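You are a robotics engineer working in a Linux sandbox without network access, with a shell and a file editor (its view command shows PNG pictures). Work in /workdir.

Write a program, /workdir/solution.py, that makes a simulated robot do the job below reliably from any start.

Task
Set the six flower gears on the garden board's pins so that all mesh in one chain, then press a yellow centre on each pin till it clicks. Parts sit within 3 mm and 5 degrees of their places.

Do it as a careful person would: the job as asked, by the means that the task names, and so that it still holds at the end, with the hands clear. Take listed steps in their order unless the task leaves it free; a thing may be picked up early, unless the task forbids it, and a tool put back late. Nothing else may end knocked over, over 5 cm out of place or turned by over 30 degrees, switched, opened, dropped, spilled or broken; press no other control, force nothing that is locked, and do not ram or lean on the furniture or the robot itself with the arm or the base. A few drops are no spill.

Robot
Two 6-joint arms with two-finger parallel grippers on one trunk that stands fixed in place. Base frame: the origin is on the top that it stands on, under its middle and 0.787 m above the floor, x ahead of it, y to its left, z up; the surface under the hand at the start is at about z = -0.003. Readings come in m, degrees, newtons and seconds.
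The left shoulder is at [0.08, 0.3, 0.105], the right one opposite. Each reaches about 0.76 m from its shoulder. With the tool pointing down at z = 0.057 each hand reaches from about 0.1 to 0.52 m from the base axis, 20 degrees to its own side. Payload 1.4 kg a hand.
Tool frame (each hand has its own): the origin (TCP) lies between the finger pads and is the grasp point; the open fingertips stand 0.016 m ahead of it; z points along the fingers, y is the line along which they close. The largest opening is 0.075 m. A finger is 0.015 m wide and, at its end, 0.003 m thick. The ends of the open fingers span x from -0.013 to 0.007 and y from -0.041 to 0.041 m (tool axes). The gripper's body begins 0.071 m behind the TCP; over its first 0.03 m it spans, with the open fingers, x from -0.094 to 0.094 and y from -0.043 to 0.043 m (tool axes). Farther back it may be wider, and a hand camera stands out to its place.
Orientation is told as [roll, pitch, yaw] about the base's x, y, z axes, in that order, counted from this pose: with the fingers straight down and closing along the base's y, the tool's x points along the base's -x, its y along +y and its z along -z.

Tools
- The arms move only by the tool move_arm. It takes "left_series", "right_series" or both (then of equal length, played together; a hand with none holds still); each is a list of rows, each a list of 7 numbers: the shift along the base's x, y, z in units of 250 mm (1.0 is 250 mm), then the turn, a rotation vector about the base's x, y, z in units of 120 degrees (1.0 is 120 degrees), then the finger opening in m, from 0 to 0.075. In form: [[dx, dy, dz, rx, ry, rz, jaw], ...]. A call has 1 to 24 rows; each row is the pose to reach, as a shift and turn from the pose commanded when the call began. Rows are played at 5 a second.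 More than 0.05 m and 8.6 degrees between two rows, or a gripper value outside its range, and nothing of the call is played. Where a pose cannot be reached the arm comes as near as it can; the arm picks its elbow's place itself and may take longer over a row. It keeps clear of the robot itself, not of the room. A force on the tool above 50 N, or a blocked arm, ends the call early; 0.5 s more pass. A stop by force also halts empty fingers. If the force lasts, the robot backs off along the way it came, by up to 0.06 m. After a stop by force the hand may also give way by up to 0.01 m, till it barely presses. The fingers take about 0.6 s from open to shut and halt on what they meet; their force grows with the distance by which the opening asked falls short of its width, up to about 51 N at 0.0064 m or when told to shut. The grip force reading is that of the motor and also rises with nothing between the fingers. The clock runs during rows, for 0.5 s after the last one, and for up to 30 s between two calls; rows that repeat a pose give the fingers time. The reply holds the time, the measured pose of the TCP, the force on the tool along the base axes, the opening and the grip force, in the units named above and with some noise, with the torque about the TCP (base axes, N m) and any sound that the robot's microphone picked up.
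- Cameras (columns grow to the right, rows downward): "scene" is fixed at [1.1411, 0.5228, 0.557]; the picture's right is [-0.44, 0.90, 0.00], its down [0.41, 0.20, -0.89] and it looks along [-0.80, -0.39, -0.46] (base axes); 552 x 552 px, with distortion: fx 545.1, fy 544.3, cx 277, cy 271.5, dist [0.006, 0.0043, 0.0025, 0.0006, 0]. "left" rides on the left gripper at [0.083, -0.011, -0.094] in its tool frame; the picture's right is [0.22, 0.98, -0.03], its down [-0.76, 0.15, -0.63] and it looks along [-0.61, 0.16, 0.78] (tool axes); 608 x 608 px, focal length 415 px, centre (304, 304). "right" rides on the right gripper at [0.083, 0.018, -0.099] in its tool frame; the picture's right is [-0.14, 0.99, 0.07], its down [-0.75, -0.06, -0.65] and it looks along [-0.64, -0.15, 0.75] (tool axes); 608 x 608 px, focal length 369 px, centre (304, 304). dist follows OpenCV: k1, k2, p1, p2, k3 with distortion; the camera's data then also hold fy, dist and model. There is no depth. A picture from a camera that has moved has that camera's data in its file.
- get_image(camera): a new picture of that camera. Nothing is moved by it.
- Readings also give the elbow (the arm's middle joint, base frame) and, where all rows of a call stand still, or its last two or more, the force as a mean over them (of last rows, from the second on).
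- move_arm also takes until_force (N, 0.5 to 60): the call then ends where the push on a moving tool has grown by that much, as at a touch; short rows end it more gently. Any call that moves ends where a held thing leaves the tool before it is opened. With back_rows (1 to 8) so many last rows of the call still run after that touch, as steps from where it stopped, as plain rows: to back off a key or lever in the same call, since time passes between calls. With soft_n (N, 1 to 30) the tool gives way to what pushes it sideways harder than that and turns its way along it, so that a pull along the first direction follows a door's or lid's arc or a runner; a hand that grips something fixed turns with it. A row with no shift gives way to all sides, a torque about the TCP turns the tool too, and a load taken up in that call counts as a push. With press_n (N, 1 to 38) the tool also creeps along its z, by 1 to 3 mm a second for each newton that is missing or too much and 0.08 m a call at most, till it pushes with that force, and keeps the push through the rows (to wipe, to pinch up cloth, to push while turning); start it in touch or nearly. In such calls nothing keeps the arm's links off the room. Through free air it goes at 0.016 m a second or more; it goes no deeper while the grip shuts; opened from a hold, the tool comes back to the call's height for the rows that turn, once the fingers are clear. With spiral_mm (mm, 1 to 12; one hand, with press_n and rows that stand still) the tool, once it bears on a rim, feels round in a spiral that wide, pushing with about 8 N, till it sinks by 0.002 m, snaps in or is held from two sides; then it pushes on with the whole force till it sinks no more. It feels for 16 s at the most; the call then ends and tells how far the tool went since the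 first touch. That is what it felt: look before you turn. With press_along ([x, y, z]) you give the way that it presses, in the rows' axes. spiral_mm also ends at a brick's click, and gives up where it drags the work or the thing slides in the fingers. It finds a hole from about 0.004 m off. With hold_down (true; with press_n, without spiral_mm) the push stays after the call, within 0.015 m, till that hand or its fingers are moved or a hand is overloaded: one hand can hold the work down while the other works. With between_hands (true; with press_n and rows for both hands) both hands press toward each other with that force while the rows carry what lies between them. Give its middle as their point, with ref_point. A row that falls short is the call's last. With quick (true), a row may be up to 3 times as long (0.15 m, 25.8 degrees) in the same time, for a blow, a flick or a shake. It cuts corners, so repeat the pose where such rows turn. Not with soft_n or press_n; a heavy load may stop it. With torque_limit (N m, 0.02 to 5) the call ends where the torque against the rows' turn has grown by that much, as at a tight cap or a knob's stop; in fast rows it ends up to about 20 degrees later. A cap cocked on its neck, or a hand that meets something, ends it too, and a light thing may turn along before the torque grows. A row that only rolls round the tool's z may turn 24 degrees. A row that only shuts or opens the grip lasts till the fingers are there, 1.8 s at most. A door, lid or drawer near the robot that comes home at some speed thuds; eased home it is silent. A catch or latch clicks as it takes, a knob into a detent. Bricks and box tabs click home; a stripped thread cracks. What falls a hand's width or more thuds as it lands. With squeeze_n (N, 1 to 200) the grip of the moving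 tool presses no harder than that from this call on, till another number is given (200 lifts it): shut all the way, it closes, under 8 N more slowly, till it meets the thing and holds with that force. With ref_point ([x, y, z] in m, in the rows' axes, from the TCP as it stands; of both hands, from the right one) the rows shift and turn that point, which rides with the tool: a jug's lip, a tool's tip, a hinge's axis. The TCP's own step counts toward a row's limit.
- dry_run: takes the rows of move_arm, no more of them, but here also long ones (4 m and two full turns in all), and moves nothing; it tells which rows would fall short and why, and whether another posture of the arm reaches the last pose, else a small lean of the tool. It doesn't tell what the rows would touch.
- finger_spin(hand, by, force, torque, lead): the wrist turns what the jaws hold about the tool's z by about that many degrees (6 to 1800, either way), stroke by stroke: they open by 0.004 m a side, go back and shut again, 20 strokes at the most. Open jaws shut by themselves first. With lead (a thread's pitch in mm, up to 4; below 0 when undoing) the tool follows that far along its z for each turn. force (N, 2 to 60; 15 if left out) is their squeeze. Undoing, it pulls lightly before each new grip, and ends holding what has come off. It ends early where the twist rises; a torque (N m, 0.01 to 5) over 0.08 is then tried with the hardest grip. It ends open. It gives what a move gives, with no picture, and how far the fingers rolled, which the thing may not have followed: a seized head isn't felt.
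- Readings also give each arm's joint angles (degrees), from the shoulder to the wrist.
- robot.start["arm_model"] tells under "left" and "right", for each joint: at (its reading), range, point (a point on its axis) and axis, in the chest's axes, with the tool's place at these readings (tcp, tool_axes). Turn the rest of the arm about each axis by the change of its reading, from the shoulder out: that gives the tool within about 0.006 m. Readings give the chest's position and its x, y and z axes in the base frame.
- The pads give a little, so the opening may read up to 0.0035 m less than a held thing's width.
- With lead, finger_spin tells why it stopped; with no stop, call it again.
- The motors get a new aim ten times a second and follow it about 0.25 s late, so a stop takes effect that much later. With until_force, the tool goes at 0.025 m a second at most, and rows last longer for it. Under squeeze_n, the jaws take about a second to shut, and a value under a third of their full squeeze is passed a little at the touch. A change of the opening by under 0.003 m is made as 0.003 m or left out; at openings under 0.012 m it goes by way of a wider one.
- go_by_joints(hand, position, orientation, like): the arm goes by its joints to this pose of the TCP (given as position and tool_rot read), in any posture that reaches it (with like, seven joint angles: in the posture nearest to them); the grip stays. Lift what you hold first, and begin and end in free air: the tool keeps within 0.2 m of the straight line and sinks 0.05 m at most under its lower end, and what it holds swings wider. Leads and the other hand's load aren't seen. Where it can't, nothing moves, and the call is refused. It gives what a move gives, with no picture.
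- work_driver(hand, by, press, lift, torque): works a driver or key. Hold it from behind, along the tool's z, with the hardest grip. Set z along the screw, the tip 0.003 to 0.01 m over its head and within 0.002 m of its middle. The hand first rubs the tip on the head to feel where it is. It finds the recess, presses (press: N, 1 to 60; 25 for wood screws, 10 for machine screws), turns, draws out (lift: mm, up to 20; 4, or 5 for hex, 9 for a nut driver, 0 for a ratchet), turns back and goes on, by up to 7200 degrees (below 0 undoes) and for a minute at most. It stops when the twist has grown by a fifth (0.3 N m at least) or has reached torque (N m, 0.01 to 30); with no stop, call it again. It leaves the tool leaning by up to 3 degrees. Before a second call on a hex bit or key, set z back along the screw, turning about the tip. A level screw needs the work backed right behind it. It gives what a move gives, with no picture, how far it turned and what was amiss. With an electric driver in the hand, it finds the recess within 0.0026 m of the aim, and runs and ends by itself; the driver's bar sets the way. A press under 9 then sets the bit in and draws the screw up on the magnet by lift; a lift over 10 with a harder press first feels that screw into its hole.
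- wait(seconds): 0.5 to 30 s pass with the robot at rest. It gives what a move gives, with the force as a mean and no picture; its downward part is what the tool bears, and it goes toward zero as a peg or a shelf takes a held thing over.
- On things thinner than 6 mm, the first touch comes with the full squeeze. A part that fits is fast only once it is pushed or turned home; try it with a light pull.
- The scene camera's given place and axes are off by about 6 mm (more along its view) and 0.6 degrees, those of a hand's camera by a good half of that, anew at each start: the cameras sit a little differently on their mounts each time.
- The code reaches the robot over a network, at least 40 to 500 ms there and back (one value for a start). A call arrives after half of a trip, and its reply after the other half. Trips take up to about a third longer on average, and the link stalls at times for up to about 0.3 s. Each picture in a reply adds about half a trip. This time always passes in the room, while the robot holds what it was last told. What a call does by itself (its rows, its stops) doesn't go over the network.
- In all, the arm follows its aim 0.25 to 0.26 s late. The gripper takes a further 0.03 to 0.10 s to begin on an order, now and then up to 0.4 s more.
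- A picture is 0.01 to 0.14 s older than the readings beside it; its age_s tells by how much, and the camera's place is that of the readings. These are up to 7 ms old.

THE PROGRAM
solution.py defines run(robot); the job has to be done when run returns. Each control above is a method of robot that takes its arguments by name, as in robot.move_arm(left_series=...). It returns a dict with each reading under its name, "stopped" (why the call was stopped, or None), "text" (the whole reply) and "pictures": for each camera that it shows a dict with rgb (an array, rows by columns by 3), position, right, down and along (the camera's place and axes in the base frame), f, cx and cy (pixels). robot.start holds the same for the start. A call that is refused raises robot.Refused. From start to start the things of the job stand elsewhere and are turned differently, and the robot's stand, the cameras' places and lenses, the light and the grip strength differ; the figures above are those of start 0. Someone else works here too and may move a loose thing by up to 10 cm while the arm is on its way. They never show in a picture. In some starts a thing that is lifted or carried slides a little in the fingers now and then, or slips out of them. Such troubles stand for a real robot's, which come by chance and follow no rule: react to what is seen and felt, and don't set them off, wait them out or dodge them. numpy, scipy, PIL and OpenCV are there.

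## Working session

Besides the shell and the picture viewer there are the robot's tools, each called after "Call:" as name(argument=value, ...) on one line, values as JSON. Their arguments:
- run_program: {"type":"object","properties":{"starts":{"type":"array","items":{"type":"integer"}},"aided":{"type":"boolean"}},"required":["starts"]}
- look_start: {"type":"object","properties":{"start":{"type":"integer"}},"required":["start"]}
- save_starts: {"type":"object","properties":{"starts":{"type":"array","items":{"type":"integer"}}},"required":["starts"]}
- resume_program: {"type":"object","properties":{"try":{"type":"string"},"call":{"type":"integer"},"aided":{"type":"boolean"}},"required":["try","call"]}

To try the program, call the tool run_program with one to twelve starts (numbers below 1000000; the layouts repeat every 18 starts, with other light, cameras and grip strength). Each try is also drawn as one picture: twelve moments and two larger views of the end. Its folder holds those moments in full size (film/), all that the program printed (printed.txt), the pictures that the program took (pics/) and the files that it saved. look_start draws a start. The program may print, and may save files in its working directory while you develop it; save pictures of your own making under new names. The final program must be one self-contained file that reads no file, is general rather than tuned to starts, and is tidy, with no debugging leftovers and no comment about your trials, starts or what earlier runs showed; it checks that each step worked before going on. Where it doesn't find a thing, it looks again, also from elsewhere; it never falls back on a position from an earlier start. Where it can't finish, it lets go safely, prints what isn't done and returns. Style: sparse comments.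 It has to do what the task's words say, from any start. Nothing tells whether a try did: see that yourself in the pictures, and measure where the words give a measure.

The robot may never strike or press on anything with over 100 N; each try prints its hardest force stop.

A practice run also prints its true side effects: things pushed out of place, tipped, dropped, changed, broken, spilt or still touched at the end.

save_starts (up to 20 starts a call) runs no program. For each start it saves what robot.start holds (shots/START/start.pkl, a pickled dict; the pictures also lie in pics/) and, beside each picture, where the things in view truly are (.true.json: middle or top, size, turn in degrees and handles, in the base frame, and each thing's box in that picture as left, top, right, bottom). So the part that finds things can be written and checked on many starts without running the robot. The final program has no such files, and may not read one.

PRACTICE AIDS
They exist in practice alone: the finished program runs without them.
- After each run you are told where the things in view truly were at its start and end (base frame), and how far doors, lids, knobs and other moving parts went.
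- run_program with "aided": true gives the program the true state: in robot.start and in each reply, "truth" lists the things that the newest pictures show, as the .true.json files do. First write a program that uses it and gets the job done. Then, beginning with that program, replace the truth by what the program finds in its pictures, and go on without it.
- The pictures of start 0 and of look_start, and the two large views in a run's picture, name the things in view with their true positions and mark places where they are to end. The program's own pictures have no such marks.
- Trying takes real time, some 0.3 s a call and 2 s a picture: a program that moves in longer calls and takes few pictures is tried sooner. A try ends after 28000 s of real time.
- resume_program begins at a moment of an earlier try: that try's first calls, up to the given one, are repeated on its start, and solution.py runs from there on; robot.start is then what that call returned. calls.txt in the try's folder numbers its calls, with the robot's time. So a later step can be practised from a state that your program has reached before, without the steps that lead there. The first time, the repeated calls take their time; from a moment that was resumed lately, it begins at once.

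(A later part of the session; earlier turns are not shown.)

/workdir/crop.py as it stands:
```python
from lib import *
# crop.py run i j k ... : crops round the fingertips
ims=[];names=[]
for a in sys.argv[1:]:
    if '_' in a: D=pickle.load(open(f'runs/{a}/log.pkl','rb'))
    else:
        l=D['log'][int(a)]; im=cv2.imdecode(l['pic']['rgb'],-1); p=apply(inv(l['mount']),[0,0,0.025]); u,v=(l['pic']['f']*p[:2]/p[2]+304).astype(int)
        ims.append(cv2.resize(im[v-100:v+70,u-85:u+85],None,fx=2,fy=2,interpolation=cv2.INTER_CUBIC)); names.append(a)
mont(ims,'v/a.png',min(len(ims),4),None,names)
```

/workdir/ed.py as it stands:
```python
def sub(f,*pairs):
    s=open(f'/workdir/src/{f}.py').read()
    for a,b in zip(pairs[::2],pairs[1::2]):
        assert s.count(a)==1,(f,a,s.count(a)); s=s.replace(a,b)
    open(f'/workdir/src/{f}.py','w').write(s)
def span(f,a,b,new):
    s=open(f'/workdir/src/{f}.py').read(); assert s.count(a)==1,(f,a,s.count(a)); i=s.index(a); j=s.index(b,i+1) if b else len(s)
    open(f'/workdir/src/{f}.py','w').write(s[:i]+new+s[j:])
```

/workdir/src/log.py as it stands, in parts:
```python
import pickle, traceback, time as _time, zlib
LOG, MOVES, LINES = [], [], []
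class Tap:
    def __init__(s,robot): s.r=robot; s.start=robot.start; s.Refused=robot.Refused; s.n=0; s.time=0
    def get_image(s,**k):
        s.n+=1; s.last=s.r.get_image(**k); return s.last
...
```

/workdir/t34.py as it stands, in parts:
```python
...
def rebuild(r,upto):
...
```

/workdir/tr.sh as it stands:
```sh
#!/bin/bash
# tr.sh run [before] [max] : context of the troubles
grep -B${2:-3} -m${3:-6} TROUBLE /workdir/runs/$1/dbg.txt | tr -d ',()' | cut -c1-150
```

Call:
run_program(starts=[1,3,6,7,8,9,10,11], aided=true)

```text
start 1: the program ran to its end; ended at 754 s after 456 calls; force stops 0; side effects: none; picture: runs/019_start1/film.png
truly, at the start (base frame, m): garden board middle [0.462, 0.067, 0.024], turned -1.0 degrees; red flower gear middle [0.448, 0.444, 0.017], turned -26.0 degrees; blue flower gear middle [0.531, -0.078, 0.006], turned 12.0 degrees; orange flower gear middle [0.433, -0.286, 0.011], turned -19.0 degrees; white flower gear middle [0.424, 0.306, 0.011], turned -62.0 degrees; pink flower gear middle [0.361, 0.443, 0.011], turned -35.0 degrees; purple flower gear middle [0.32, -0.275, 0.011], turned 92.0 degrees; flower centre middle [0.427, 0.356, 0.009], turned -151.0 degrees; flower centre middle [0.342, 0.556, 0.005], turned 120.0 degrees; flower centre middle [0.324, 0.344, 0.009], turned -165.0 degrees; flower centre middle [0.361, -0.221, 0.009], turned 71.0 degrees; flower centre middle [0.379, -0.168, 0.009], turned -50.0 degrees; flower centre middle [0.334, -0.13, 0.009], turned 173.0 degrees; activity tray middle [0.374, -0.228, 0.002], turned -93.0 degrees; activity tray middle [0.394, 0.387, 0.002], turned -90.0 degrees; toothpaste tube middle [0.198, 0.149, 0.067], turned -132.0 degrees
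truly, at the end (base frame, m): garden board middle [0.462, 0.067, 0.024], turned -1.0 degrees; red flower gear middle [0.372, 0.096, 0.036], turned -28.0 degrees; blue flower gear middle [0.418, 0.058, 0.03], turned 28.0 degrees; orange flower gear middle [0.456, 0.09, 0.03], turned 7.0 degrees; white flower gear middle [0.488, 0.057, 0.03], turned -58.0 degrees; pink flower gear middle [0.524, 0.081, 0.03], turned -95.0 degrees; purple flower gear middle [0.557, 0.034, 0.03], turned 116.0 degrees; flower centre middle [0.388, 0.351, 0.009], turned -34.0 degrees; flower centre middle [0.456, 0.091, 0.049], turned 41.0 degrees; flower centre middle [0.524, 0.082, 0.049], turned 165.0 degrees; flower centre middle [0.556, 0.034, 0.049], turned 83.0 degrees; flower centre middle [0.417, 0.057, 0.049], turned -21.0 degrees; flower centre middle [0.488, 0.057, 0.049], turned -159.0 degrees; activity tray middle [0.394, 0.387, 0.002], turned -90.0 degrees; toothpaste tube middle [0.198, 0.149, 0.067], turned -132.0 degrees; activity tray middle [0.374, -0.228, 0.002], turned -93.0 degrees
Setback: the yellow centre isn't seen in the hand.
Setback: the yellow centre isn't seen in the hand.
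Setback: the left hand was stopped: stopped in row 5 (left hand): the held thing left the tool; the commanded pose is now the measured one.
The yellow centre has slipped out of the fingers.
Setback: the yellow centre isn't seen in the hand.
Setback: the yellow centre isn't seen in the hand.
Setback: the yellow centre isn't seen in the hand.
Setback: the yellow centre isn't seen in the hand.
Setback: the yellow centre missed its pin.
Setback: the yellow centre missed its pin.
Setback: the yellow centre missed its pin.
Not done: 1 of the centres are not on their pins.

start 3: the program ran to its end; ended at 588 s after 348 calls; force stops 0; side effects: none; picture: runs/019_start3/film.png
truly, at the start (base frame, m): garden board middle [0.39, 0.228, 0.021], turned 8.0 degrees; red flower gear middle [0.381, 0.547, 0.014], turned 162.0 degrees; blue flower gear middle [0.28, 0.513, 0.008], turned 87.0 degrees; orange flower gear middle [0.409, -0.225, 0.008], turned -15.0 degrees; white flower gear middle [0.373, 0.442, 0.008], turned -32.0 degrees; pink flower gear middle [0.405, -0.1, 0.008], turned -73.0 degrees; purple flower gear middle [0.289, -0.222, 0.008], turned 96.0 degrees; flower centre middle [0.454, 0.412, 0.006], turned -58.0 degrees; flower centre middle [0.285, 0.405, 0.006], turned 54.0 degrees; flower centre middle [0.306, 0.447, 0.006], turned -17.0 degrees; flower centre middle [0.327, -0.121, 0.006], turned 106.0 degrees; flower centre middle [0.328, -0.013, 0.002], turned -95.0 degrees; flower centre middle [0.289, -0.162, 0.006], turned 62.0 degrees; activity tray middle [0.333, 0.475, -0.001], turned -81.0 degrees; seeds tin middle [0.074, 0.496, 0.051], turned 172.0 degrees; activity tray middle [0.343, -0.169, -0.001], turned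 -89.0 degrees
truly, at the end (base frame, m): garden board middle [0.39, 0.228, 0.021], turned 8.0 degrees; red flower gear middle [0.294, 0.244, 0.033], turned 134.0 degrees; blue flower gear middle [0.346, 0.211, 0.027], turned 81.0 degrees; orange flower gear middle [0.38, 0.251, 0.027], turned 9.0 degrees; white flower gear middle [0.418, 0.222, 0.027], turned -40.0 degrees; pink flower gear middle [0.452, 0.253, 0.027], turned -27.0 degrees; purple flower gear middle [0.491, 0.209, 0.027], turned 156.0 degrees; flower centre middle [0.418, 0.222, 0.046], turned -65.0 degrees; flower centre middle [0.451, 0.253, 0.046], turned 16.0 degrees; flower centre middle [0.491, 0.209, 0.046], turned -53.0 degrees; flower centre middle [0.38, 0.251, 0.046], turned 161.0 degrees; flower centre middle [0.328, -0.013, 0.002], turned -95.0 degrees; flower centre middle [0.346, 0.211, 0.046], turned 118.0 degrees; activity tray middle [0.333, 0.475, -0.001], turned -81.0 degrees; seeds tin middle [0.074, 0.496, 0.051], turned 172.0 degrees; purple pyjama top middle [0.525, -0.499, -0.004], its own corners (two of the hem, then the upper outer ends) [[0.249, -0.341, -0.005], [0.283, -0.705, -0.003], [0.677, -0.76, -0.003], [0.625, -0.214, -0.003]], the middle of its top edge [0.748, -0.478, -0.005], 100% lying open
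Setback: the pink gear isn't where it was.
Setback: no hand can bring the yellow centre to its pin.
Setback: no hand can bring the yellow centre to its pin.
Setback: no hand can bring the yellow centre to its pin.
Setback: no hand can bring the yellow centre to its pin.
Setback: no hand can bring the yellow centre to its pin.
Setback: no hand can bring the yellow centre to its pin.
Setback: no hand can bring the yellow centre to its pin.
Setback: no hand can bring the yellow centre to its pin.
Not done: 1 of the centres are not on their pins.

start 6: the program ran to its end; ended at 356 s after 230 calls; force stops 0; side effects: none; picture: runs/019_start6/film.png
truly, at the start (base frame, m): garden board middle [0.46, -0.055, 0.02], turned -177.0 degrees; red flower gear middle [0.414, 0.358, 0.018], turned -151.0 degrees; blue flower gear middle [0.395, -0.314, 0.006], turned -11.0 degrees; orange flower gear middle [0.394, -0.421, 0.006], turned -20.0 degrees; white flower gear middle [0.479, 0.242, 0.012], turned -146.0 degrees; pink flower gear middle [0.277, 0.311, 0.006], turned -111.0 degrees; purple flower gear middle [0.289, -0.41, 0.006], turned 91.0 degrees; flower centre middle [0.331, 0.228, 0.004], turned 130.0 degrees; flower centre middle [0.294, 0.176, 0.004], turned 137.0 degrees; flower centre middle [0.298, 0.215, 0.004], turned -73.0 degrees; flower centre middle [0.327, -0.321, 0.004], turned -32.0 degrees; flower centre middle [0.467, -0.33, -0.001], turned 145.0 degrees; flower centre middle [0.272, -0.321, 0.004], turned -51.0 degrees; activity tray middle [0.357, 0.278, -0.003], turned -69.0 degrees; activity tray middle [0.339, -0.367, -0.003], turned -94.0 degrees; folded pyjama top middle [0.62, 0.132, -0.181]
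truly, at the end (base frame, m): garden board middle [0.46, -0.055, 0.02], turned -177.0 degrees; red flower gear middle [0.419, 0.357, 0.018], turned -151.0 degrees; blue flower gear middle [0.51, -0.04, 0.027], turned 20.0 degrees; orange flower gear middle [0.469, -0.081, 0.027], turned 21.0 degrees; white flower gear middle [0.43, -0.046, 0.027], turned -114.0 degrees; pink flower gear middle [0.391, -0.077, 0.027], turned -163.0 degrees; purple flower gear middle [0.351, -0.025, 0.027], turned 163.0 degrees; flower centre middle [0.331, 0.228, 0.004], turned 130.0 degrees; flower centre middle [0.294, 0.176, 0.004], turned 137.0 degrees; flower centre middle [0.298, 0.215, 0.004], turned -73.0 degrees; flower centre middle [0.327, -0.321, 0.004], turned -32.0 degrees; flower centre middle [0.467, -0.33, -0.001], turned 145.0 degrees; flower centre middle [0.272, -0.321, 0.004], turned -51.0 degrees; activity tray middle [0.339, -0.367, -0.003], turned -94.0 degrees; activity tray middle [0.357, 0.278, -0.003], turned -69.0 degrees; purple pyjama top middle [0.484, -0.718, -0.007], its own corners (two of the hem, then the upper outer ends) [[0.227, -0.532, -0.008], [0.222, -0.896, -0.007], [0.607, -0.994, -0.007], [0.615, -0.445, -0.007]], the middle of its top edge [0.708, -0.721, -0.008], 100% lying open
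Setback: the red gear isn't seen in the hand.
Setback: the red gear isn't seen in the hand.
Setback: the red gear isn't seen in the hand.
Setback: the red gear isn't seen in the hand.
Setback: the red gear isn't seen in the hand.
Setback: the red gear isn't seen in the hand.
Setback: the red gear isn't seen in the hand.
Setback: the red gear isn't seen in the hand.
Not done: 1 of the gears are not on their pins.
Not done: 6 of the centres are not on their pins.

start 7: the program ran to its end; ended at 296 s after 186 calls; force stops 0; side effects: none; picture: runs/019_start7/film.png
truly, at the start (base frame, m): garden board middle [0.386, 0.062, 0.026], turned 7.0 degrees; red flower gear middle [0.303, 0.47, 0.019], turned -71.0 degrees; blue flower gear middle [0.381, -0.143, 0.013], turned 81.0 degrees; orange flower gear middle [0.416, -0.217, 0.013], turned 10.0 degrees; white flower gear middle [0.315, 0.344, 0.013], turned 12.0 degrees; pink flower gear middle [0.185, 0.432, 0.013], turned -68.0 degrees; purple flower gear middle [0.301, -0.292, 0.013], turned -62.0 degrees; flower centre middle [0.168, 0.37, 0.011], turned -179.0 degrees; flower centre middle [0.265, 0.325, 0.011], turned 119.0 degrees; flower centre middle [0.192, 0.34, 0.011], turned 11.0 degrees; flower centre middle [0.338, -0.208, 0.011], turned -28.0 degrees; flower centre middle [0.325, -0.143, 0.011], turned 149.0 degrees; flower centre middle [0.266, -0.199, 0.011], turned -46.0 degrees; activity tray middle [0.345, -0.233, 0.004], turned -81.0 degrees; seeds tin middle [0.559, 0.398, 0.055], turned 20.0 degrees; activity tray middle [0.254, 0.412, 0.004], turned -82.0 degrees
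truly, at the end (base frame, m): garden board middle [0.386, 0.062, 0.026], turned 7.0 degrees; red flower gear middle [0.303, 0.47, 0.019], turned -71.0 degrees; blue flower gear middle [0.342, 0.046, 0.032], turned 109.0 degrees; orange flower gear middle [0.377, 0.084, 0.032], turned 42.0 degrees; white flower gear middle [0.413, 0.055, 0.032], turned 41.0 degrees; pink flower gear middle [0.446, 0.085, 0.032], turned 173.0 degrees; purple flower gear middle [0.486, 0.041, 0.032], turned -30.0 degrees; flower centre middle [0.168, 0.37, 0.011], turned -179.0 degrees; flower centre middle [0.265, 0.325, 0.011], turned 119.0 degrees; flower centre middle [0.192, 0.34, 0.011], turned 11.0 degrees; flower centre middle [0.338, -0.208, 0.011], turned -28.0 degrees; flower centre middle [0.325, -0.143, 0.011], turned 149.0 degrees; flower centre middle [0.266, -0.199, 0.011], turned -46.0 degrees; activity tray middle [0.254, 0.412, 0.004], turned -82.0 degrees; model tower middle [0.499, 0.544, 0.083], turned -9.0 degrees; activity tray middle [0.345, -0.233, 0.004], turned -81.0 degrees
Setback: the right hand can't reach [0.345 0.045 0.075].
Not done: 2 of the gears are not on their pins.
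Not done: 6 of the centres are not on their pins.
      ~~~~~~~~~~^^^^^^^^^^^
  File "solution.py", line 1744, in mount
    plans = ((item, self.plan(item, self.target(item, pin))) for item in self.choices(part, pin))
                                                                         ~~~~~~~~~~~~^^^^^^^^^^^
  File "solution.py", line 1547, in choices
    self.room.seek(lost[0])
                   ~~~~^^^
IndexError: list index out of range

start 8: the program ran to its end; ended at 756 s after 416 calls; force stops 0; side effects: garden tray right was pushed out of place; picture: runs/019_start8/film.png
truly, at the start (base frame, m): garden board middle [0.457, 0.129, 0.025], turned 173.0 degrees; red flower gear middle [0.594, 0.526, 0.019], turned -140.0 degrees; blue flower gear middle [0.471, -0.135, 0.012], turned 23.0 degrees; orange flower gear middle [0.428, -0.244, 0.012], turned -25.0 degrees; white flower gear middle [0.576, 0.432, 0.012], turned 131.0 degrees; pink flower gear middle [0.45, 0.533, 0.012], turned -178.0 degrees; purple flower gear middle [0.307, -0.22, 0.012], turned 86.0 degrees; flower centre middle [0.494, 0.387, 0.011], turned 28.0 degrees; flower centre middle [0.531, 0.362, 0.011], turned -38.0 degrees; flower centre middle [0.474, 0.433, 0.011], turned 155.0 degrees; flower centre middle [0.414, -0.127, 0.011], turned -43.0 degrees; flower centre middle [0.406, -0.072, 0.011], turned 38.0 degrees; flower centre middle [0.317, -0.16, 0.011], turned -140.0 degrees; activity tray middle [0.37, -0.175, 0.004], turned -99.0 degrees; activity tray middle [0.511, 0.458, 0.004], turned -99.0 degrees; shampoo bottle middle [0.224, 0.122, 0.083], turned -28.0 degrees
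truly, at the end (base frame, m): garden board middle [0.458, 0.134, 0.025], turned 175.0 degrees; red flower gear middle [0.55, 0.097, 0.037], turned 178.0 degrees; blue flower gear middle [0.506, 0.141, 0.031], turned 86.0 degrees; orange flower gear middle [0.463, 0.109, 0.031], turned 42.0 degrees; white flower gear middle [0.432, 0.146, 0.031], turned 151.0 degrees; pink flower gear middle [0.391, 0.123, 0.031], turned 122.0 degrees; purple flower gear middle [0.362, 0.175, 0.031], turned 132.0 degrees; flower centre middle [0.432, 0.146, 0.05], turned -8.0 degrees; flower centre middle [0.463, 0.109, 0.05], turned -73.0 degrees; flower centre middle [0.362, 0.175, 0.05], turned 150.0 degrees; flower centre middle [0.635, -0.057, 0.011], turned -48.0 degrees; flower centre middle [0.587, 0.013, 0.011], turned 44.0 degrees; flower centre middle [0.392, 0.123, 0.05], turned -113.0 degrees; purple pyjama top middle [0.436, -0.559, 0.0], its own corners (two of the hem, then the upper outer ends) [[0.216, -0.331, -0.001], [0.147, -0.69, 0.0], [0.509, -0.853, 0.0], [0.613, -0.314, 0.0]], the middle of its top edge [0.656, -0.602, -0.001], 100% lying open; paint bottle middle [0.274, 0.682, 0.073], turned -171.0 degrees; activity tray middle [0.511, 0.459, 0.004], turned -99.0 degrees
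Setback: the white gear isn't seen in the hand.
Setback: the yellow centre doesn't sit on its pin.
Setback: the yellow centre missed its pin.
Setback: the yellow centre missed its pin.
Setback: the yellow centre missed its pin.
Setback: a move was refused: row 1 steps farther than a row can; nothing moved.
Setback: the yellow centre lies differently now.
Setback: something beside the yellow centre is in the fingers' way.
Setback: the yellow centre lies differently now.
Setback: the yellow centre isn't where it was.
Setback: the yellow centre isn't where it was.
Setback: something beside the yellow centre is in the fingers' way.
Setback: the yellow centre lies differently now.
Setback: the yellow centre lies differently now.
Setback: the yellow centre lies differently now.
Setback: the yellow centre lies differently now.
Setback: no hand can bring the yellow centre to its pin.
Setback: no hand can bring the yellow centre to its pin.
Setback: no hand can bring the yellow centre to its pin.
Setback: no hand can bring the yellow centre to its pin.
Setback: no hand can bring the yellow centre to its pin.
Setback: no hand can bring the yellow centre to its pin.
Setback: no hand can bring the yellow centre to its pin.
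Setback: no hand can bring the yellow centre to its pin.
Setback: no hand can bring the yellow centre to its pin.
Setback: no hand can bring the yellow centre to its pin.
Setback: no hand can bring the yellow centre to its pin.
Setback: no hand can bring the yellow centre to its pin.
Setback: no hand can bring the yellow centre to its pin.
Setback: no hand can bring the yellow centre to its pin.
Not done: 3 of the centres are not on their pins.

start 9: the program did not end by itself; ended at 112 s after 73 calls; force stops 0; side effects: none; picture: runs/019_start9/film.png
truly, at the start (base frame, m): garden board middle [0.432, 0.104, 0.027], turned -11.0 degrees; red flower gear middle [0.445, 0.47, 0.02], turned 163.0 degrees; blue flower gear middle [0.311, 0.542, 0.013], turned -59.0 degrees; orange flower gear middle [0.386, -0.223, 0.013], turned -27.0 degrees; white flower gear middle [0.416, 0.363, 0.013], turned -122.0 degrees; pink flower gear middle [0.412, -0.108, 0.013], turned -125.0 degrees; purple flower gear middle [0.293, -0.188, 0.013], turned 150.0 degrees; flower centre middle [0.348, 0.428, 0.011], turned -37.0 degrees; flower centre middle [0.273, 0.409, 0.011], turned 53.0 degrees; flower centre middle [0.269, 0.473, 0.011], turned 30.0 degrees; flower centre middle [0.304, -0.127, 0.011], turned -168.0 degrees; flower centre middle [0.345, -0.149, 0.011], turned 140.0 degrees; flower centre middle [0.334, -0.086, 0.011], turned -123.0 degrees; activity tray middle [0.336, -0.158, 0.004], turned -101.0 degrees; activity tray middle [0.366, 0.461, 0.004], turned -104.0 degrees; purple pyjama top middle [0.456, -0.54, 0.0], its own corners (two of the hem, then the upper outer ends) [[0.202, -0.35, -0.001], [0.191, -0.714, 0.0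], [0.574, -0.818, 0.0], [0.591, -0.269, 0.0]], the middle of its top edge [0.68, -0.547, -0.001], 100% lying open
truly, at the end (base frame, m): garden board middle [0.432, 0.104, 0.027], turned -11.0 degrees; red flower gear middle [0.445, 0.47, 0.02], turned 163.0 degrees; blue flower gear middle [0.311, 0.542, 0.013], turned -59.0 degrees; orange flower gear middle [0.386, -0.223, 0.013], turned -27.0 degrees; white flower gear middle [0.416, 0.363, 0.013], turned -122.0 degrees; pink flower gear middle [0.412, -0.108, 0.013], turned -125.0 degrees; purple flower gear middle [0.293, -0.188, 0.013], turned 150.0 degrees; flower centre middle [0.348, 0.428, 0.011], turned -37.0 degrees; flower centre middle [0.273, 0.409, 0.011], turned 53.0 degrees; flower centre middle [0.269, 0.473, 0.011], turned 30.0 degrees; flower centre middle [0.304, -0.127, 0.011], turned -168.0 degrees; flower centre middle [0.345, -0.149, 0.011], turned 140.0 degrees; flower centre middle [0.334, -0.086, 0.011], turned -123.0 degrees; purple pyjama top middle [0.456, -0.54, 0.0], its own corners (two of the hem, then the upper outer ends) [[0.202, -0.35, -0.001], [0.191, -0.714, 0.0], [0.574, -0.818, 0.0], [0.591, -0.269, 0.0]], the middle of its top edge [0.68, -0.547, -0.001], 100% lying open; activity tray middle [0.336, -0.158, 0.004], turned -101.0 degrees; activity tray middle [0.366, 0.461, 0.004], turned -104.0 degrees

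start 10: the program ran to its end; ended at 585 s after 362 calls; force stops 0; side effects: none; picture: runs/019_start10/film.png
truly, at the start (base frame, m): garden board middle [0.449, 0.168, 0.023], turned -171.0 degrees; red flower gear middle [0.269, -0.2, 0.016], turned -58.0 degrees; blue flower gear middle [0.381, -0.091, 0.01], turned -3.0 degrees; orange flower gear middle [0.381, -0.206, 0.01], turned 17.0 degrees; white flower gear middle [0.479, 0.328, 0.014], turned 110.0 degrees; pink flower gear middle [0.358, 0.526, 0.01], turned 130.0 degrees; purple flower gear middle [0.482, 0.476, 0.01], turned 85.0 degrees; flower centre middle [0.351, 0.429, 0.008], turned 97.0 degrees; flower centre middle [0.422, 0.389, 0.008], turned -27.0 degrees; flower centre middle [0.299, 0.385, 0.008], turned 116.0 degrees; flower centre middle [0.344, -0.136, 0.008], turned 157.0 degrees; flower centre middle [0.258, -0.127, 0.008], turned 150.0 degrees; flower centre middle [0.253, -0.048, 0.008], turned 160.0 degrees; activity tray middle [0.423, 0.448, 0.0], turned -103.0 degrees; activity tray middle [0.318, -0.164, 0.0], turned -98.0 degrees; purple pyjama top middle [0.381, -0.576, -0.003], its own corners (two of the hem, then the upper outer ends) [[0.156, -0.352, -0.004], [0.094, -0.711, -0.003], [0.46, -0.868, -0.003], [0.553, -0.327, -0.003]], the middle of its top edge [0.602, -0.614, -0.004], 100% lying open
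truly, at the end (base frame, m): garden board middle [0.449, 0.168, 0.023], turned -171.0 degrees; red flower gear middle [0.548, 0.155, 0.036], turned -8.0 degrees; blue flower gear middle [0.494, 0.187, 0.029], turned 61.0 degrees; orange flower gear middle [0.461, 0.145, 0.029], turned 58.0 degrees; white flower gear middle [0.42, 0.174, 0.029], turned 161.0 degrees; pink flower gear middle [0.388, 0.141, 0.029], turned 73.0 degrees; purple flower gear middle [0.345, 0.184, 0.029], turned 41.0 degrees; flower centre middle [0.345, 0.185, 0.049], turned 47.0 degrees; flower centre middle [0.388, 0.141, 0.049], turned -64.0 degrees; flower centre middle [0.46, 0.145, 0.049], turned 81.0 degrees; flower centre middle [0.494, 0.187, 0.049], turned -163.0 degrees; flower centre middle [0.421, 0.174, 0.049], turned -170.0 degrees; flower centre middle [0.549, 0.155, 0.049], turned 155.0 degrees; activity tray middle [0.423, 0.448, 0.0], turned -103.0 degrees; purple pyjama top middle [0.381, -0.576, -0.003], its own corners (two of the hem, then the upper outer ends) [[0.156, -0.352, -0.004], [0.094, -0.711, -0.003], [0.46, -0.868, -0.003], [0.553, -0.327, -0.003]], the middle of its top edge [0.602, -0.614, -0.004], 100% lying open; activity tray middle [0.322, -0.169, 0.0], turned -99.0 degrees
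Setback: something beside the yellow centre is in the fingers' way.
Setback: something beside the yellow centre is in the fingers' way.
Setback: the yellow centre missed its pin.

start 11: the program ran to its end; ended at 664 s after 433 calls; force stops 0; side effects: garden tray left was pushed out of place; picture: runs/019_start11/film.png
truly, at the start (base frame, m): garden board middle [0.44, -0.002, 0.024], turned -150.0 degrees; red flower gear middle [0.397, 0.347, 0.018], turned -179.0 degrees; blue flower gear middle [0.501, -0.197, 0.019], turned -76.0 degrees; orange flower gear middle [0.473, -0.37, 0.012], turned -10.0 degrees; white flower gear middle [0.393, 0.235, 0.012], turned -21.0 degrees; pink flower gear middle [0.243, 0.371, 0.012], turned 159.0 degrees; purple flower gear middle [0.355, -0.378, 0.012], turned 101.0 degrees; flower centre middle [0.261, 0.255, 0.01], turned 9.0 degrees; flower centre middle [0.471, 0.161, 0.004], turned -78.0 degrees; flower centre middle [0.32, 0.454, 0.004], turned -93.0 degrees; flower centre middle [0.409, -0.265, 0.01], turned 2.0 degrees; flower centre middle [0.396, -0.221, 0.01], turned 101.0 degrees; flower centre middle [0.339, -0.218, 0.01], turned -15.0 degrees; activity tray middle [0.403, -0.32, 0.003], turned -84.0 degrees; activity tray middle [0.334, 0.302, 0.003], turned -84.0 degrees; paint bottle middle [0.589, -0.12, 0.072], turned 107.0 degrees
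truly, at the end (base frame, m): garden board middle [0.522, 0.19, 0.024], turned 177.0 degrees; red flower gear middle [0.62, 0.154, 0.036], turned 110.0 degrees; blue flower gear middle [0.572, 0.2, 0.03], turned -91.0 degrees; orange flower gear middle [0.528, 0.165, 0.03], turned 12.0 degrees; white flower gear middle [0.494, 0.203, 0.03], turned -121.0 degrees; pink flower gear middle [0.454, 0.177, 0.03], turned 59.0 degrees; purple flower gear middle [0.419, 0.231, 0.03], turned 131.0 degrees; flower centre middle [0.494, 0.202, 0.049], turned -68.0 degrees; flower centre middle [0.494, 0.289, 0.004], turned 40.0 degrees; flower centre middle [0.295, 0.534, 0.004], turned -82.0 degrees; flower centre middle [0.453, 0.176, 0.049], turned 10.0 degrees; flower centre middle [0.419, 0.23, 0.049], turned 174.0 degrees; flower centre middle [0.332, -0.227, 0.01], turned 8.0 degrees; activity tray middle [0.33, 0.402, 0.003], turned -67.0 degrees; shampoo bottle middle [0.134, -0.477, 0.082], turned -130.0 degrees; activity tray middle [0.407, -0.328, 0.003], turned -82.0 degrees
Setback: the pink gear lies differently now.
Setback: something beside the yellow centre is in the fingers' way.
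Setback: the yellow centre doesn't sit on its pin.
Setback: the yellow centre missed its pin.
Setback: the yellow centre missed its pin.
Setback: the yellow centre missed its pin.
Setback: the yellow centre needs another grip.
Setback: the yellow centre wasn't gripped.
Setback: the yellow centre wasn't gripped.
Setback: the yellow centre wasn't gripped.
Setback: the yellow centre wasn't gripped.
Setback: the yellow centre wasn't gripped.
Setback: the yellow centre wasn't gripped.
Setback: the yellow centre wasn't gripped.
Setback: the yellow centre isn't where it was.
Setback: the yellow centre isn't where it was.
Setback: no hand can bring the yellow centre to its pin.
Setback: no hand can bring the yellow centre to its pin.
Setback: no hand can bring the yellow centre to its pin.
Setback: no hand can bring the yellow centre to its pin.
Setback: no hand can bring the yellow centre to its pin.
Setback: no hand can bring the yellow centre to its pin.
Setback: no hand can bring the yellow centre to its pin.
Setback: no hand can bring the yellow centre to its pin.
Setback: no hand can bring the yellow centre to its pin.
Setback: no hand can bring the yellow centre to its pin.
Setback: no hand can bring the yellow centre to its pin.
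Setback: no hand can bring the yellow centre to its pin.
Setback: no hand can bring the yellow centre to its pin.
Setback: no hand can bring the yellow centre to its pin.
Setback: no hand can bring the yellow centre to its pin.
Setback: no hand can bring the yellow centre to its pin.
Setback: no hand can bring the yellow centre to its pin.
Setback: no hand can bring the yellow centre to its pin.
Not done: 4 of the centres are not on their pins.
```

```bash
cd /workdir
python - <<'E'
s=open('/workdir/src/log.py').read()
s=s.replace("LOG, MOVES, LINES = [], [], []","LOG, MOVES, LINES = [], [], []\n_print=print\ndef print(*a):\n    if not str(a[0]).startswith('Setback'): _print(*a)")
open('/workdir/src/log.py','w').write(s)
E
f(){ tr -d ',()' | grep -vE ' board [0-9]' | cut -c1-120; }
grep -B22 -A22 -m1 "doesn't sit" runs/019_start11/dbg.txt | f; echo;  grep -B10 -A6 -m1 "doesn't sit" runs/019_start8/dbg.txt | f; grep -B8 -A14 -m1 "refused" runs/019_start8/dbg.txt | f; ls runs/019_start9; tail -3 runs/019_start9/calls.txt; cat runs/019_start9/printed.txt
```

```text
266 397 SEATED 102 [-1.4 -0.1 1.6] -0.0 0.1
266 397 plan yellow centre 'left' 15 15 4 34
269 405 see 103 1.0 [3.1 -0.7 7.2] 6.7 0.0
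271 407 see 104 1.0 [-0.1 -0.0 0.6] 7.3 0.0
272 409 down [-0.0 -0.9 2.0]
274 411 width 20.2 21.432 [-0.9 0.0 -1.1]
276 412 grip 105 0.89 [0.2 0.4 -0.1] 0.33 0.0 20.2
278 417 grip 106 0.95 [0.1 -0.2 0.3] 0.09 0.0 20.2
278 417 OFF [-1.6 3.2 20.9] 0.5 0.5 [1.5 -0.7 0.2]
280 419 grip 107 0.85 [-0.2 0.2 0.3] 0.29 0.0 20.2
280 419 OFF [0.6 -1.7 14.1] -0.1 0.1 [1.4 -1.0 1.6]
282 422 grip 108 0.79 [-0.2 0.1 0.1] 0.43 0.0 20.2
282 422 OFF [-1.2 0.6 10.4] 0.1 0.5 [0.0 -0.6 1.2]
284 423 grip 109 0.79 [0.1 0.3 -0.2] 0.68 0.0 20.2
284 423 OFF [0.9 0.9 1.1] 0.1 0.6 [1.0 -1.2 2.1]
285 426 press 10 snap [0.3 0.2 7.8]
289 430 SEATED 110 [-4.1 -0.7 3.8] 0.0 0.2
289 430 TROUBLE the yellow centre doesn't sit on its pin
289 430 plan yellow centre 'left' 15 0 6 33
291 434 see 111 0.92 [2.7 1.0 -0.9] 0.2 0.0
293 436 see 112 0.82 [-0.9 -0.8 0.6] 0.7 0.0
295 439 width 20.4 21.432 [-0.5 0.7 0.6]
297 441 grip 113 0.95 [-0.1 0.7 -0.1] 0.18 0.0 20.4
299 444 grip 114 0.86 [0.5 -0.3 -0.0] -0.15 0.0 20.4
299 444 OFF [0.0 2.2 17.5] 0.6 0.7 [0.8 -2.0 0.3]
301 447 grip 115 0.64 [0.3 -0.1 -0.2] -0.25 0.0 20.4
301 447 OFF [0.9 -0.2 16.2] -0.0 0.1 [1.0 -0.7 2.7]
303 449 grip 116 0.65 [0.1 -0.1 -0.1] -0.36 0.0 20.4
303 449 OFF [0.7 -0.4 16.3] -0.0 1.7 [-1.0 1.3 7.0]
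305 455 grip 117 0.78 [-0.8 0.6 0.6] 0.26 0.0 20.4
305 455 OFF [1.6 -0.3 15.9] 0.2 1.6 [-0.1 -1.1 7.5]
305 455 TROUBLE the yellow centre missed its pin
309 458 grip 118 0.7 [0.1 -0.2 0.1] 0.09 0.0 20.4
309 458 OFF [1.4 -0.5 15.6] -0.0 0.9 [-1.8 1.6 1.1]
311 460 grip 119 0.7 [-0.1 -0.2 0.1] -0.11 0.0 20.4

254 446 OFF [-0.9 -0.2 9.1] 0.1 0.4 [1.5 2.4 0.6]
256 448 grip 99 1.0 [0.1 -0.0 -0.1] -0.15 0.0 18.8
256 448 OFF [1.1 0.6 1.1] 0.1 0.2 [2.1 1.8 3.0]
257 451 press 10 None [0.6 -0.2 9.6]
258 454 press 18 None [-0.3 0.8 17.3]
259 456 press 26 snap [-0.1 0.4 23.7]
263 464 SEATED 100 [-4.0 -1.9 2.6] -0.0 0.1
263 464 TROUBLE the yellow centre doesn't sit on its pin
263 464 plan yellow centre 'right' 25 0 6 38
265 469 see 101 0.9 [0.2 -0.4 4.2] 6.0 0.0
267 472 see 102 0.9 [0.2 1.9 -0.7] 5.4 0.0
268 474 down [0.2 -0.2 3.1]
270 476 width 19.1 20.356 [-0.4 -0.5 -0.9]
272 478 grip 103 1.0 [-0.3 -0.6 -0.1] -0.21 0.0 19.1
296 516 OFF [1.4 0.3 15.2] -0.2 0.2 [-1.4 -0.7 10.3]
298 518 grip 114 0.89 [0.4 -0.2 -0.3] -0.44 0.0 18.8
298 518 OFF [1.2 -0.1 15.4] -0.1 1.5 [-2.5 -4.3 15.7]
300 524 grip 115 0.94 [-0.6 0.3 0.6] -0.17 0.0 18.8
300 524 OFF [2.1 0.7 15.2] 0.2 1.8 [-3.6 -5.6 12.9]
300 524 TROUBLE the yellow centre missed its pin
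306 534 TROUBLE a move was refused: row 1 steps farther than a row can; nothing moved
307 534 plan yellow centre 'left' 15 0 6 32
310 546 see 116 None
310 546 see 116 0.94 [40.0 12.7 3.1] 4.5 0.0
310 546 TROUBLE the yellow centre lies differently now
311 548 plan yellow centre 'left' 20 0 9 31
314 553 see 117 0.92 [0.3 1.4 0.6] 5.2 0.0
316 556 see 118 0.92 [0.5 -0.6 -0.4] 4.8 0.0
317 558 down [-1.9 0.6 5.7]
318 558 down [-0.4 -1.6 5.2]
319 560 TROUBLE something beside the yellow centre is in the fingers' way
320 561 plan yellow centre 'left' 5 0 3 29
323 567 see 119 1.0 [0.6 -0.8 7.1] 5.9 0.0
325 570 see 120 1.0 [0.1 0.2 0.1] 6.0 0.0
327 573 width 18.8 20.356 [0.4 -0.3 -1.1]
calls.txt
film
film.png
pics
printed.txt
solution.py
71 109.7 s get_image
72 111.9 s move_arm
73 112.0 s get_image
```

```bash
cd /workdir && f(){ tr -d ',()' | grep -vE ' board [0-9]' | cut -c1-120; }
dmesg 2>/dev/null | tail -3; cat /sys/fs/cgroup/memory.events 2>/dev/null; cat /sys/fs/cgroup/memory.peak 2>/dev/null
grep -B3 "TROUBLE" runs/019_start1/dbg.txt | f | head -60; echo; grep -B8 -m1 TROUBLE runs/019_start6/dbg.txt | f;  echo; grep -B12 -m1 TROUBLE runs/019_start7/dbg.txt | f; echo; grep -B10 -A12 "missed" runs/019_start10/dbg.txt | f | grep -v grip
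```

```text
254 432 OFF [-8.1 5.5 13.4] -0.0 1.5 [0.3 -0.5 0.2]
256 434 grip 99 0.39 [-1.6 -2.0 0.6] 1.75 0.0 17.3
256 434 grip 99 0.35 [-1.7 -1.8 0.5] 1.94 0.0 17.3
256 434 TROUBLE the yellow centre isn't seen in the hand
260 438 grip 100 0.33 [-0.9 0.1 0.4] 3.77 0.0 17.3
260 438 grip 100 0.33 [-1.4 0.1 1.0] 3.8 0.0 17.3
260 438 TROUBLE the yellow centre isn't seen in the hand
--
356 603 see 132 1.0 [-0.5 1.9 0.1] 5.0 0.0
358 606 width 17.9 19.39 [0.8 -1.7 0.6]
360 608 grip 133 1.0 [0.3 -1.5 0.2] 0.26 0.0 17.9
361 610 TROUBLE the left hand was stopped: stopped in row 5 left hand: the held thing left the tool; the commanded pose 
--
379 641 OFF [0.9 3.9 26.2] 0.2 0.5 [0.8 -0.3 1.2]
381 644 grip 140 0.35 [-1.8 3.0 -0.1] 3.32 0.0 17.9
381 644 grip 140 0.32 [-1.4 2.9 -0.7] 3.23 0.0 17.9
381 644 TROUBLE the yellow centre isn't seen in the hand
--
387 650 OFF [-0.4 -2.8 13.6] -0.4 0.2 [-0.1 0.6 0.1]
389 653 grip 143 0.42 [-0.2 2.3 0.1] 2.67 0.0 17.9
389 653 grip 143 0.29 [-2.0 2.6 2.1] 3.03 0.0 17.9
389 653 TROUBLE the yellow centre isn't seen in the hand
--
397 663 OFF [2.5 2.4 14.0] -0.2 0.2 [1.4 0.9 0.8]
399 666 grip 147 0.33 [1.6 0.1 0.0] 3.49 0.0 17.9
399 666 grip 147 0.21 [-1.7 0.1 4.3] 3.47 0.0 17.9
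399 666 TROUBLE the yellow centre isn't seen in the hand
--
409 678 OFF [-0.8 1.0 21.2] -0.2 0.5 [0.7 0.2 0.6]
411 681 grip 152 0.38 [0.3 0.5 -0.1] 2.89 0.0 17.9
411 681 grip 152 0.32 [-0.6 0.7 0.8] 3.05 0.0 17.9
411 681 TROUBLE the yellow centre isn't seen in the hand
--
421 696 grip 156 1.0 [0.1 -0.2 0.0] 0.51 0.0 17.9
421 696 OFF [0.6 -1.1 11.3] 0.1 0.7 [-0.2 -0.1 16.7]
421 696 TROUBLE the yellow centre missed its pin
--
435 717 grip 162 0.9 [0.2 -0.1 -0.3] 0.8 0.0 17.9
435 717 OFF [0.4 -0.6 9.8] 0.3 0.8 [0.1 0.6 18.2]
435 717 TROUBLE the yellow centre missed its pin
--
449 739 grip 168 0.95 [0.0 -0.0 -0.1] 0.65 0.0 17.9
449 739 OFF [-2.3 -0.4 10.9] 0.1 0.5 [-0.4 0.0 22.4]
449 739 TROUBLE the yellow centre missed its pin

189 306 see 74 0.64 [-0.1 0.4 0.2] 11.0 5.8
191 308 width 21.9 22.894 [-2.8 -0.9 -1.1]
193 310 grip 75 0.69 [-1.5 0.4 0.9] 0.05 0.3 21.9
196 317 grip 76 0.69 [-0.3 0.1 0.6] 0.19 0.1 21.9
196 317 OFF [3.1 -4.7 36.5] 1.0 1.3 [2.7 -1.9 0.2]
198 319 grip 77 0.33 [1.4 4.3 -0.4] 4.5 1.5 21.9
198 319 grip 77 0.2 [-9.5 -14.5 10.2] -14.31 1.3 21.9
198 319 TROUBLE the red gear isn't seen in the hand

177 281 grip 71 0.83 [-0.1 -0.0 0.2] -0.03 0.2 19.1
177 281 OFF [-0.0 2.1 36.6] 0.5 0.2 [1.0 -0.7 0.4]
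179 284 grip 72 0.85 [0.1 0.0 -0.1] -0.02 0.1 19.1
179 284 OFF [-1.1 0.4 30.8] 0.1 0.5 [0.8 1.8 1.2]
181 286 grip 73 0.9 [1.0 -0.0 0.1] -0.04 7.3 18.0
181 286 OFF [0.6 0.2 19.9] 12.0 7.4 [2.5 2.9 4.7]
183 288 grip 74 0.92 [0.1 0.0 -0.3] -0.02 0.1 18.0
183 288 OFF [0.2 0.5 0.2] 0.6 0.8 [-2.4 -1.7 -0.4]
185 291 TROUBLE the right hand can't reach [0.345 0.045 0.075]

339 547 OFF [0.8 -1.2 13.2] -0.1 0.1 [1.0 -1.1 2.3]
341 549 OFF [5.1 -2.2 13.0] -0.1 2.1 [0.9 -0.4 5.0]
343 555 OFF [16.0 -3.3 7.1] 0.1 3.2 [0.6 -0.8 4.2]
343 555 TROUBLE the yellow centre missed its pin
347 559 OFF [-10.2 2.0 10.8] 0.0 2.6 [-1.3 0.0 -0.6]
349 562 OFF [-7.9 3.5 10.1] 0.3 1.6 [-0.9 -0.3 1.6]
351 564 OFF [-3.2 -0.8 9.8] -0.2 0.9 [2.2 0.8 3.3]
353 567 OFF [-2.4 1.5 9.7] 0.1 1.0 [2.2 -0.2 3.2]
```

```bash
cd /workdir && f(){ tr -d ',()' | cut -c1-150; }; sed -n '/^333 /,/^360 /p' runs/019_start10/dbg.txt | f | head -32; python crop.py 019_start1 98 99 140 156 019_start6 76 77 019_start7 72 73 019_start10 129 130 131 132 
```

```text
333 539 grip 123 0.63 [1.3 0.0 -0.8] 0.2 0.0 19.4
333 539 board 2 2 [0.19 0.27 0.25] [0.3 0.6 0.8] 0.2 [[-0.4 0.2 0.2] -0.1]
333 539 OFF [-2.8 1.1 21.9] 0.0 0.7 [1.4 0.0 0.3]
335 541 grip 124 0.44 [0.3 0.0 -0.4] 0.21 0.0 19.4
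335 541 grip 124 0.68 [2.6 -0.8 -3.3] -0.58 0.0 19.4
335 541 board 3 3 [0.09 0.22 0.2] [-0.2 0.4 0.8] 0.2 [[-0.3 0.2 0.3] 0.1]
335 541 OFF [-4.8 1.4 14.7] 0.1 0.4 [2.0 -0.1 0.8]
337 544 grip 125 0.58 [-2.1 0.4 0.8] -0.19 0.0 19.4
337 544 board 2 2 [0.19 0.26 0.23] [-0.7 -0.9 0.9] 0.1 [[-0.4 0.2 0.3] -0.1]
337 544 OFF [1.5 0.9 13.9] 0.0 0.1 [-0.9 0.6 -0.8]
339 547 grip 126 0.59 [-0.1 -0.0 0.6] -0.22 0.0 19.4
339 547 board 2 2 [0.21 0.3 0.24] [0.8 1.8 0.9] 0.2 [[-0.3 0.2 0.2] 0.1]
339 547 OFF [0.8 -1.2 13.2] -0.1 0.1 [1.0 -1.1 2.3]
341 549 grip 127 0.69 [-0.7 -0.2 0.7] -0.41 0.0 19.4
341 549 board 1 1 [0.25 0.35 0.31] [-0.5 0.3 0.3] 0.1 [[-0.3 0.2 0.3] 0.0]
341 549 OFF [5.1 -2.2 13.0] -0.1 2.1 [0.9 -0.4 5.0]
343 555 grip 128 0.44 [0.9 -0.2 0.2] -0.6 0.0 19.4
343 555 grip 128 0.78 [-2.5 1.1 4.8] 0.7 0.0 19.4
343 555 board 1 1 [0.22 0.35 0.27] [0.3 0.1 0.5] 0.1 [[-0.6 -0.3 0.9] 1.3]
343 555 OFF [16.0 -3.3 7.1] 0.1 3.2 [0.6 -0.8 4.2]
343 555 TROUBLE the yellow centre missed its pin
347 559 grip 129 0.78 [0.4 -0.0 -0.5] 0.66 0.0 19.4
347 559 board 3 3 [0.09 0.19 0.21] [0.0 -0.4 0.8] 0.0 [[-0.4 -0.2 0.3] 0.0 [-0.2 0.1 0.8] -0.1]
347 559 OFF [-10.2 2.0 10.8] 0.0 2.6 [-1.3 0.0 -0.6]
349 562 grip 130 0.81 [0.2 -0.1 -0.4] 0.57 0.0 19.4
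349 562 board 3 3 [0.08 0.18 0.2] [-0.3 -0.3 0.4] 0.1 [[-0.4 -0.2 0.3] -0.0 [-0.3 0.2 0.9] -0.2]
349 562 OFF [-7.9 3.5 10.1] 0.3 1.6 [-0.9 -0.3 1.6]
351 564 grip 131 0.81 [-0.1 -0.1 0.2] 0.51 0.0 19.4
351 564 board 3 3 [0.09 0.23 0.2] [0.5 0.7 0.8] 0.1 [[-0.5 -0.2 0.4] 0.1 [-0.3 0.1 0.8] 0.3]
351 564 OFF [-3.2 -0.8 9.8] -0.2 0.9 [2.2 0.8 3.3]
353 567 grip 132 0.96 [-0.1 0.0 0.1] 0.56 0.0 19.4
353 567 board 3 3 [0.08 0.2 0.2] [-0.5 -0.8 0.7] 0.1 [[-0.2 -0.2 0.1] -0.0 [-0.3 0.2 1.0] -0.4]
```

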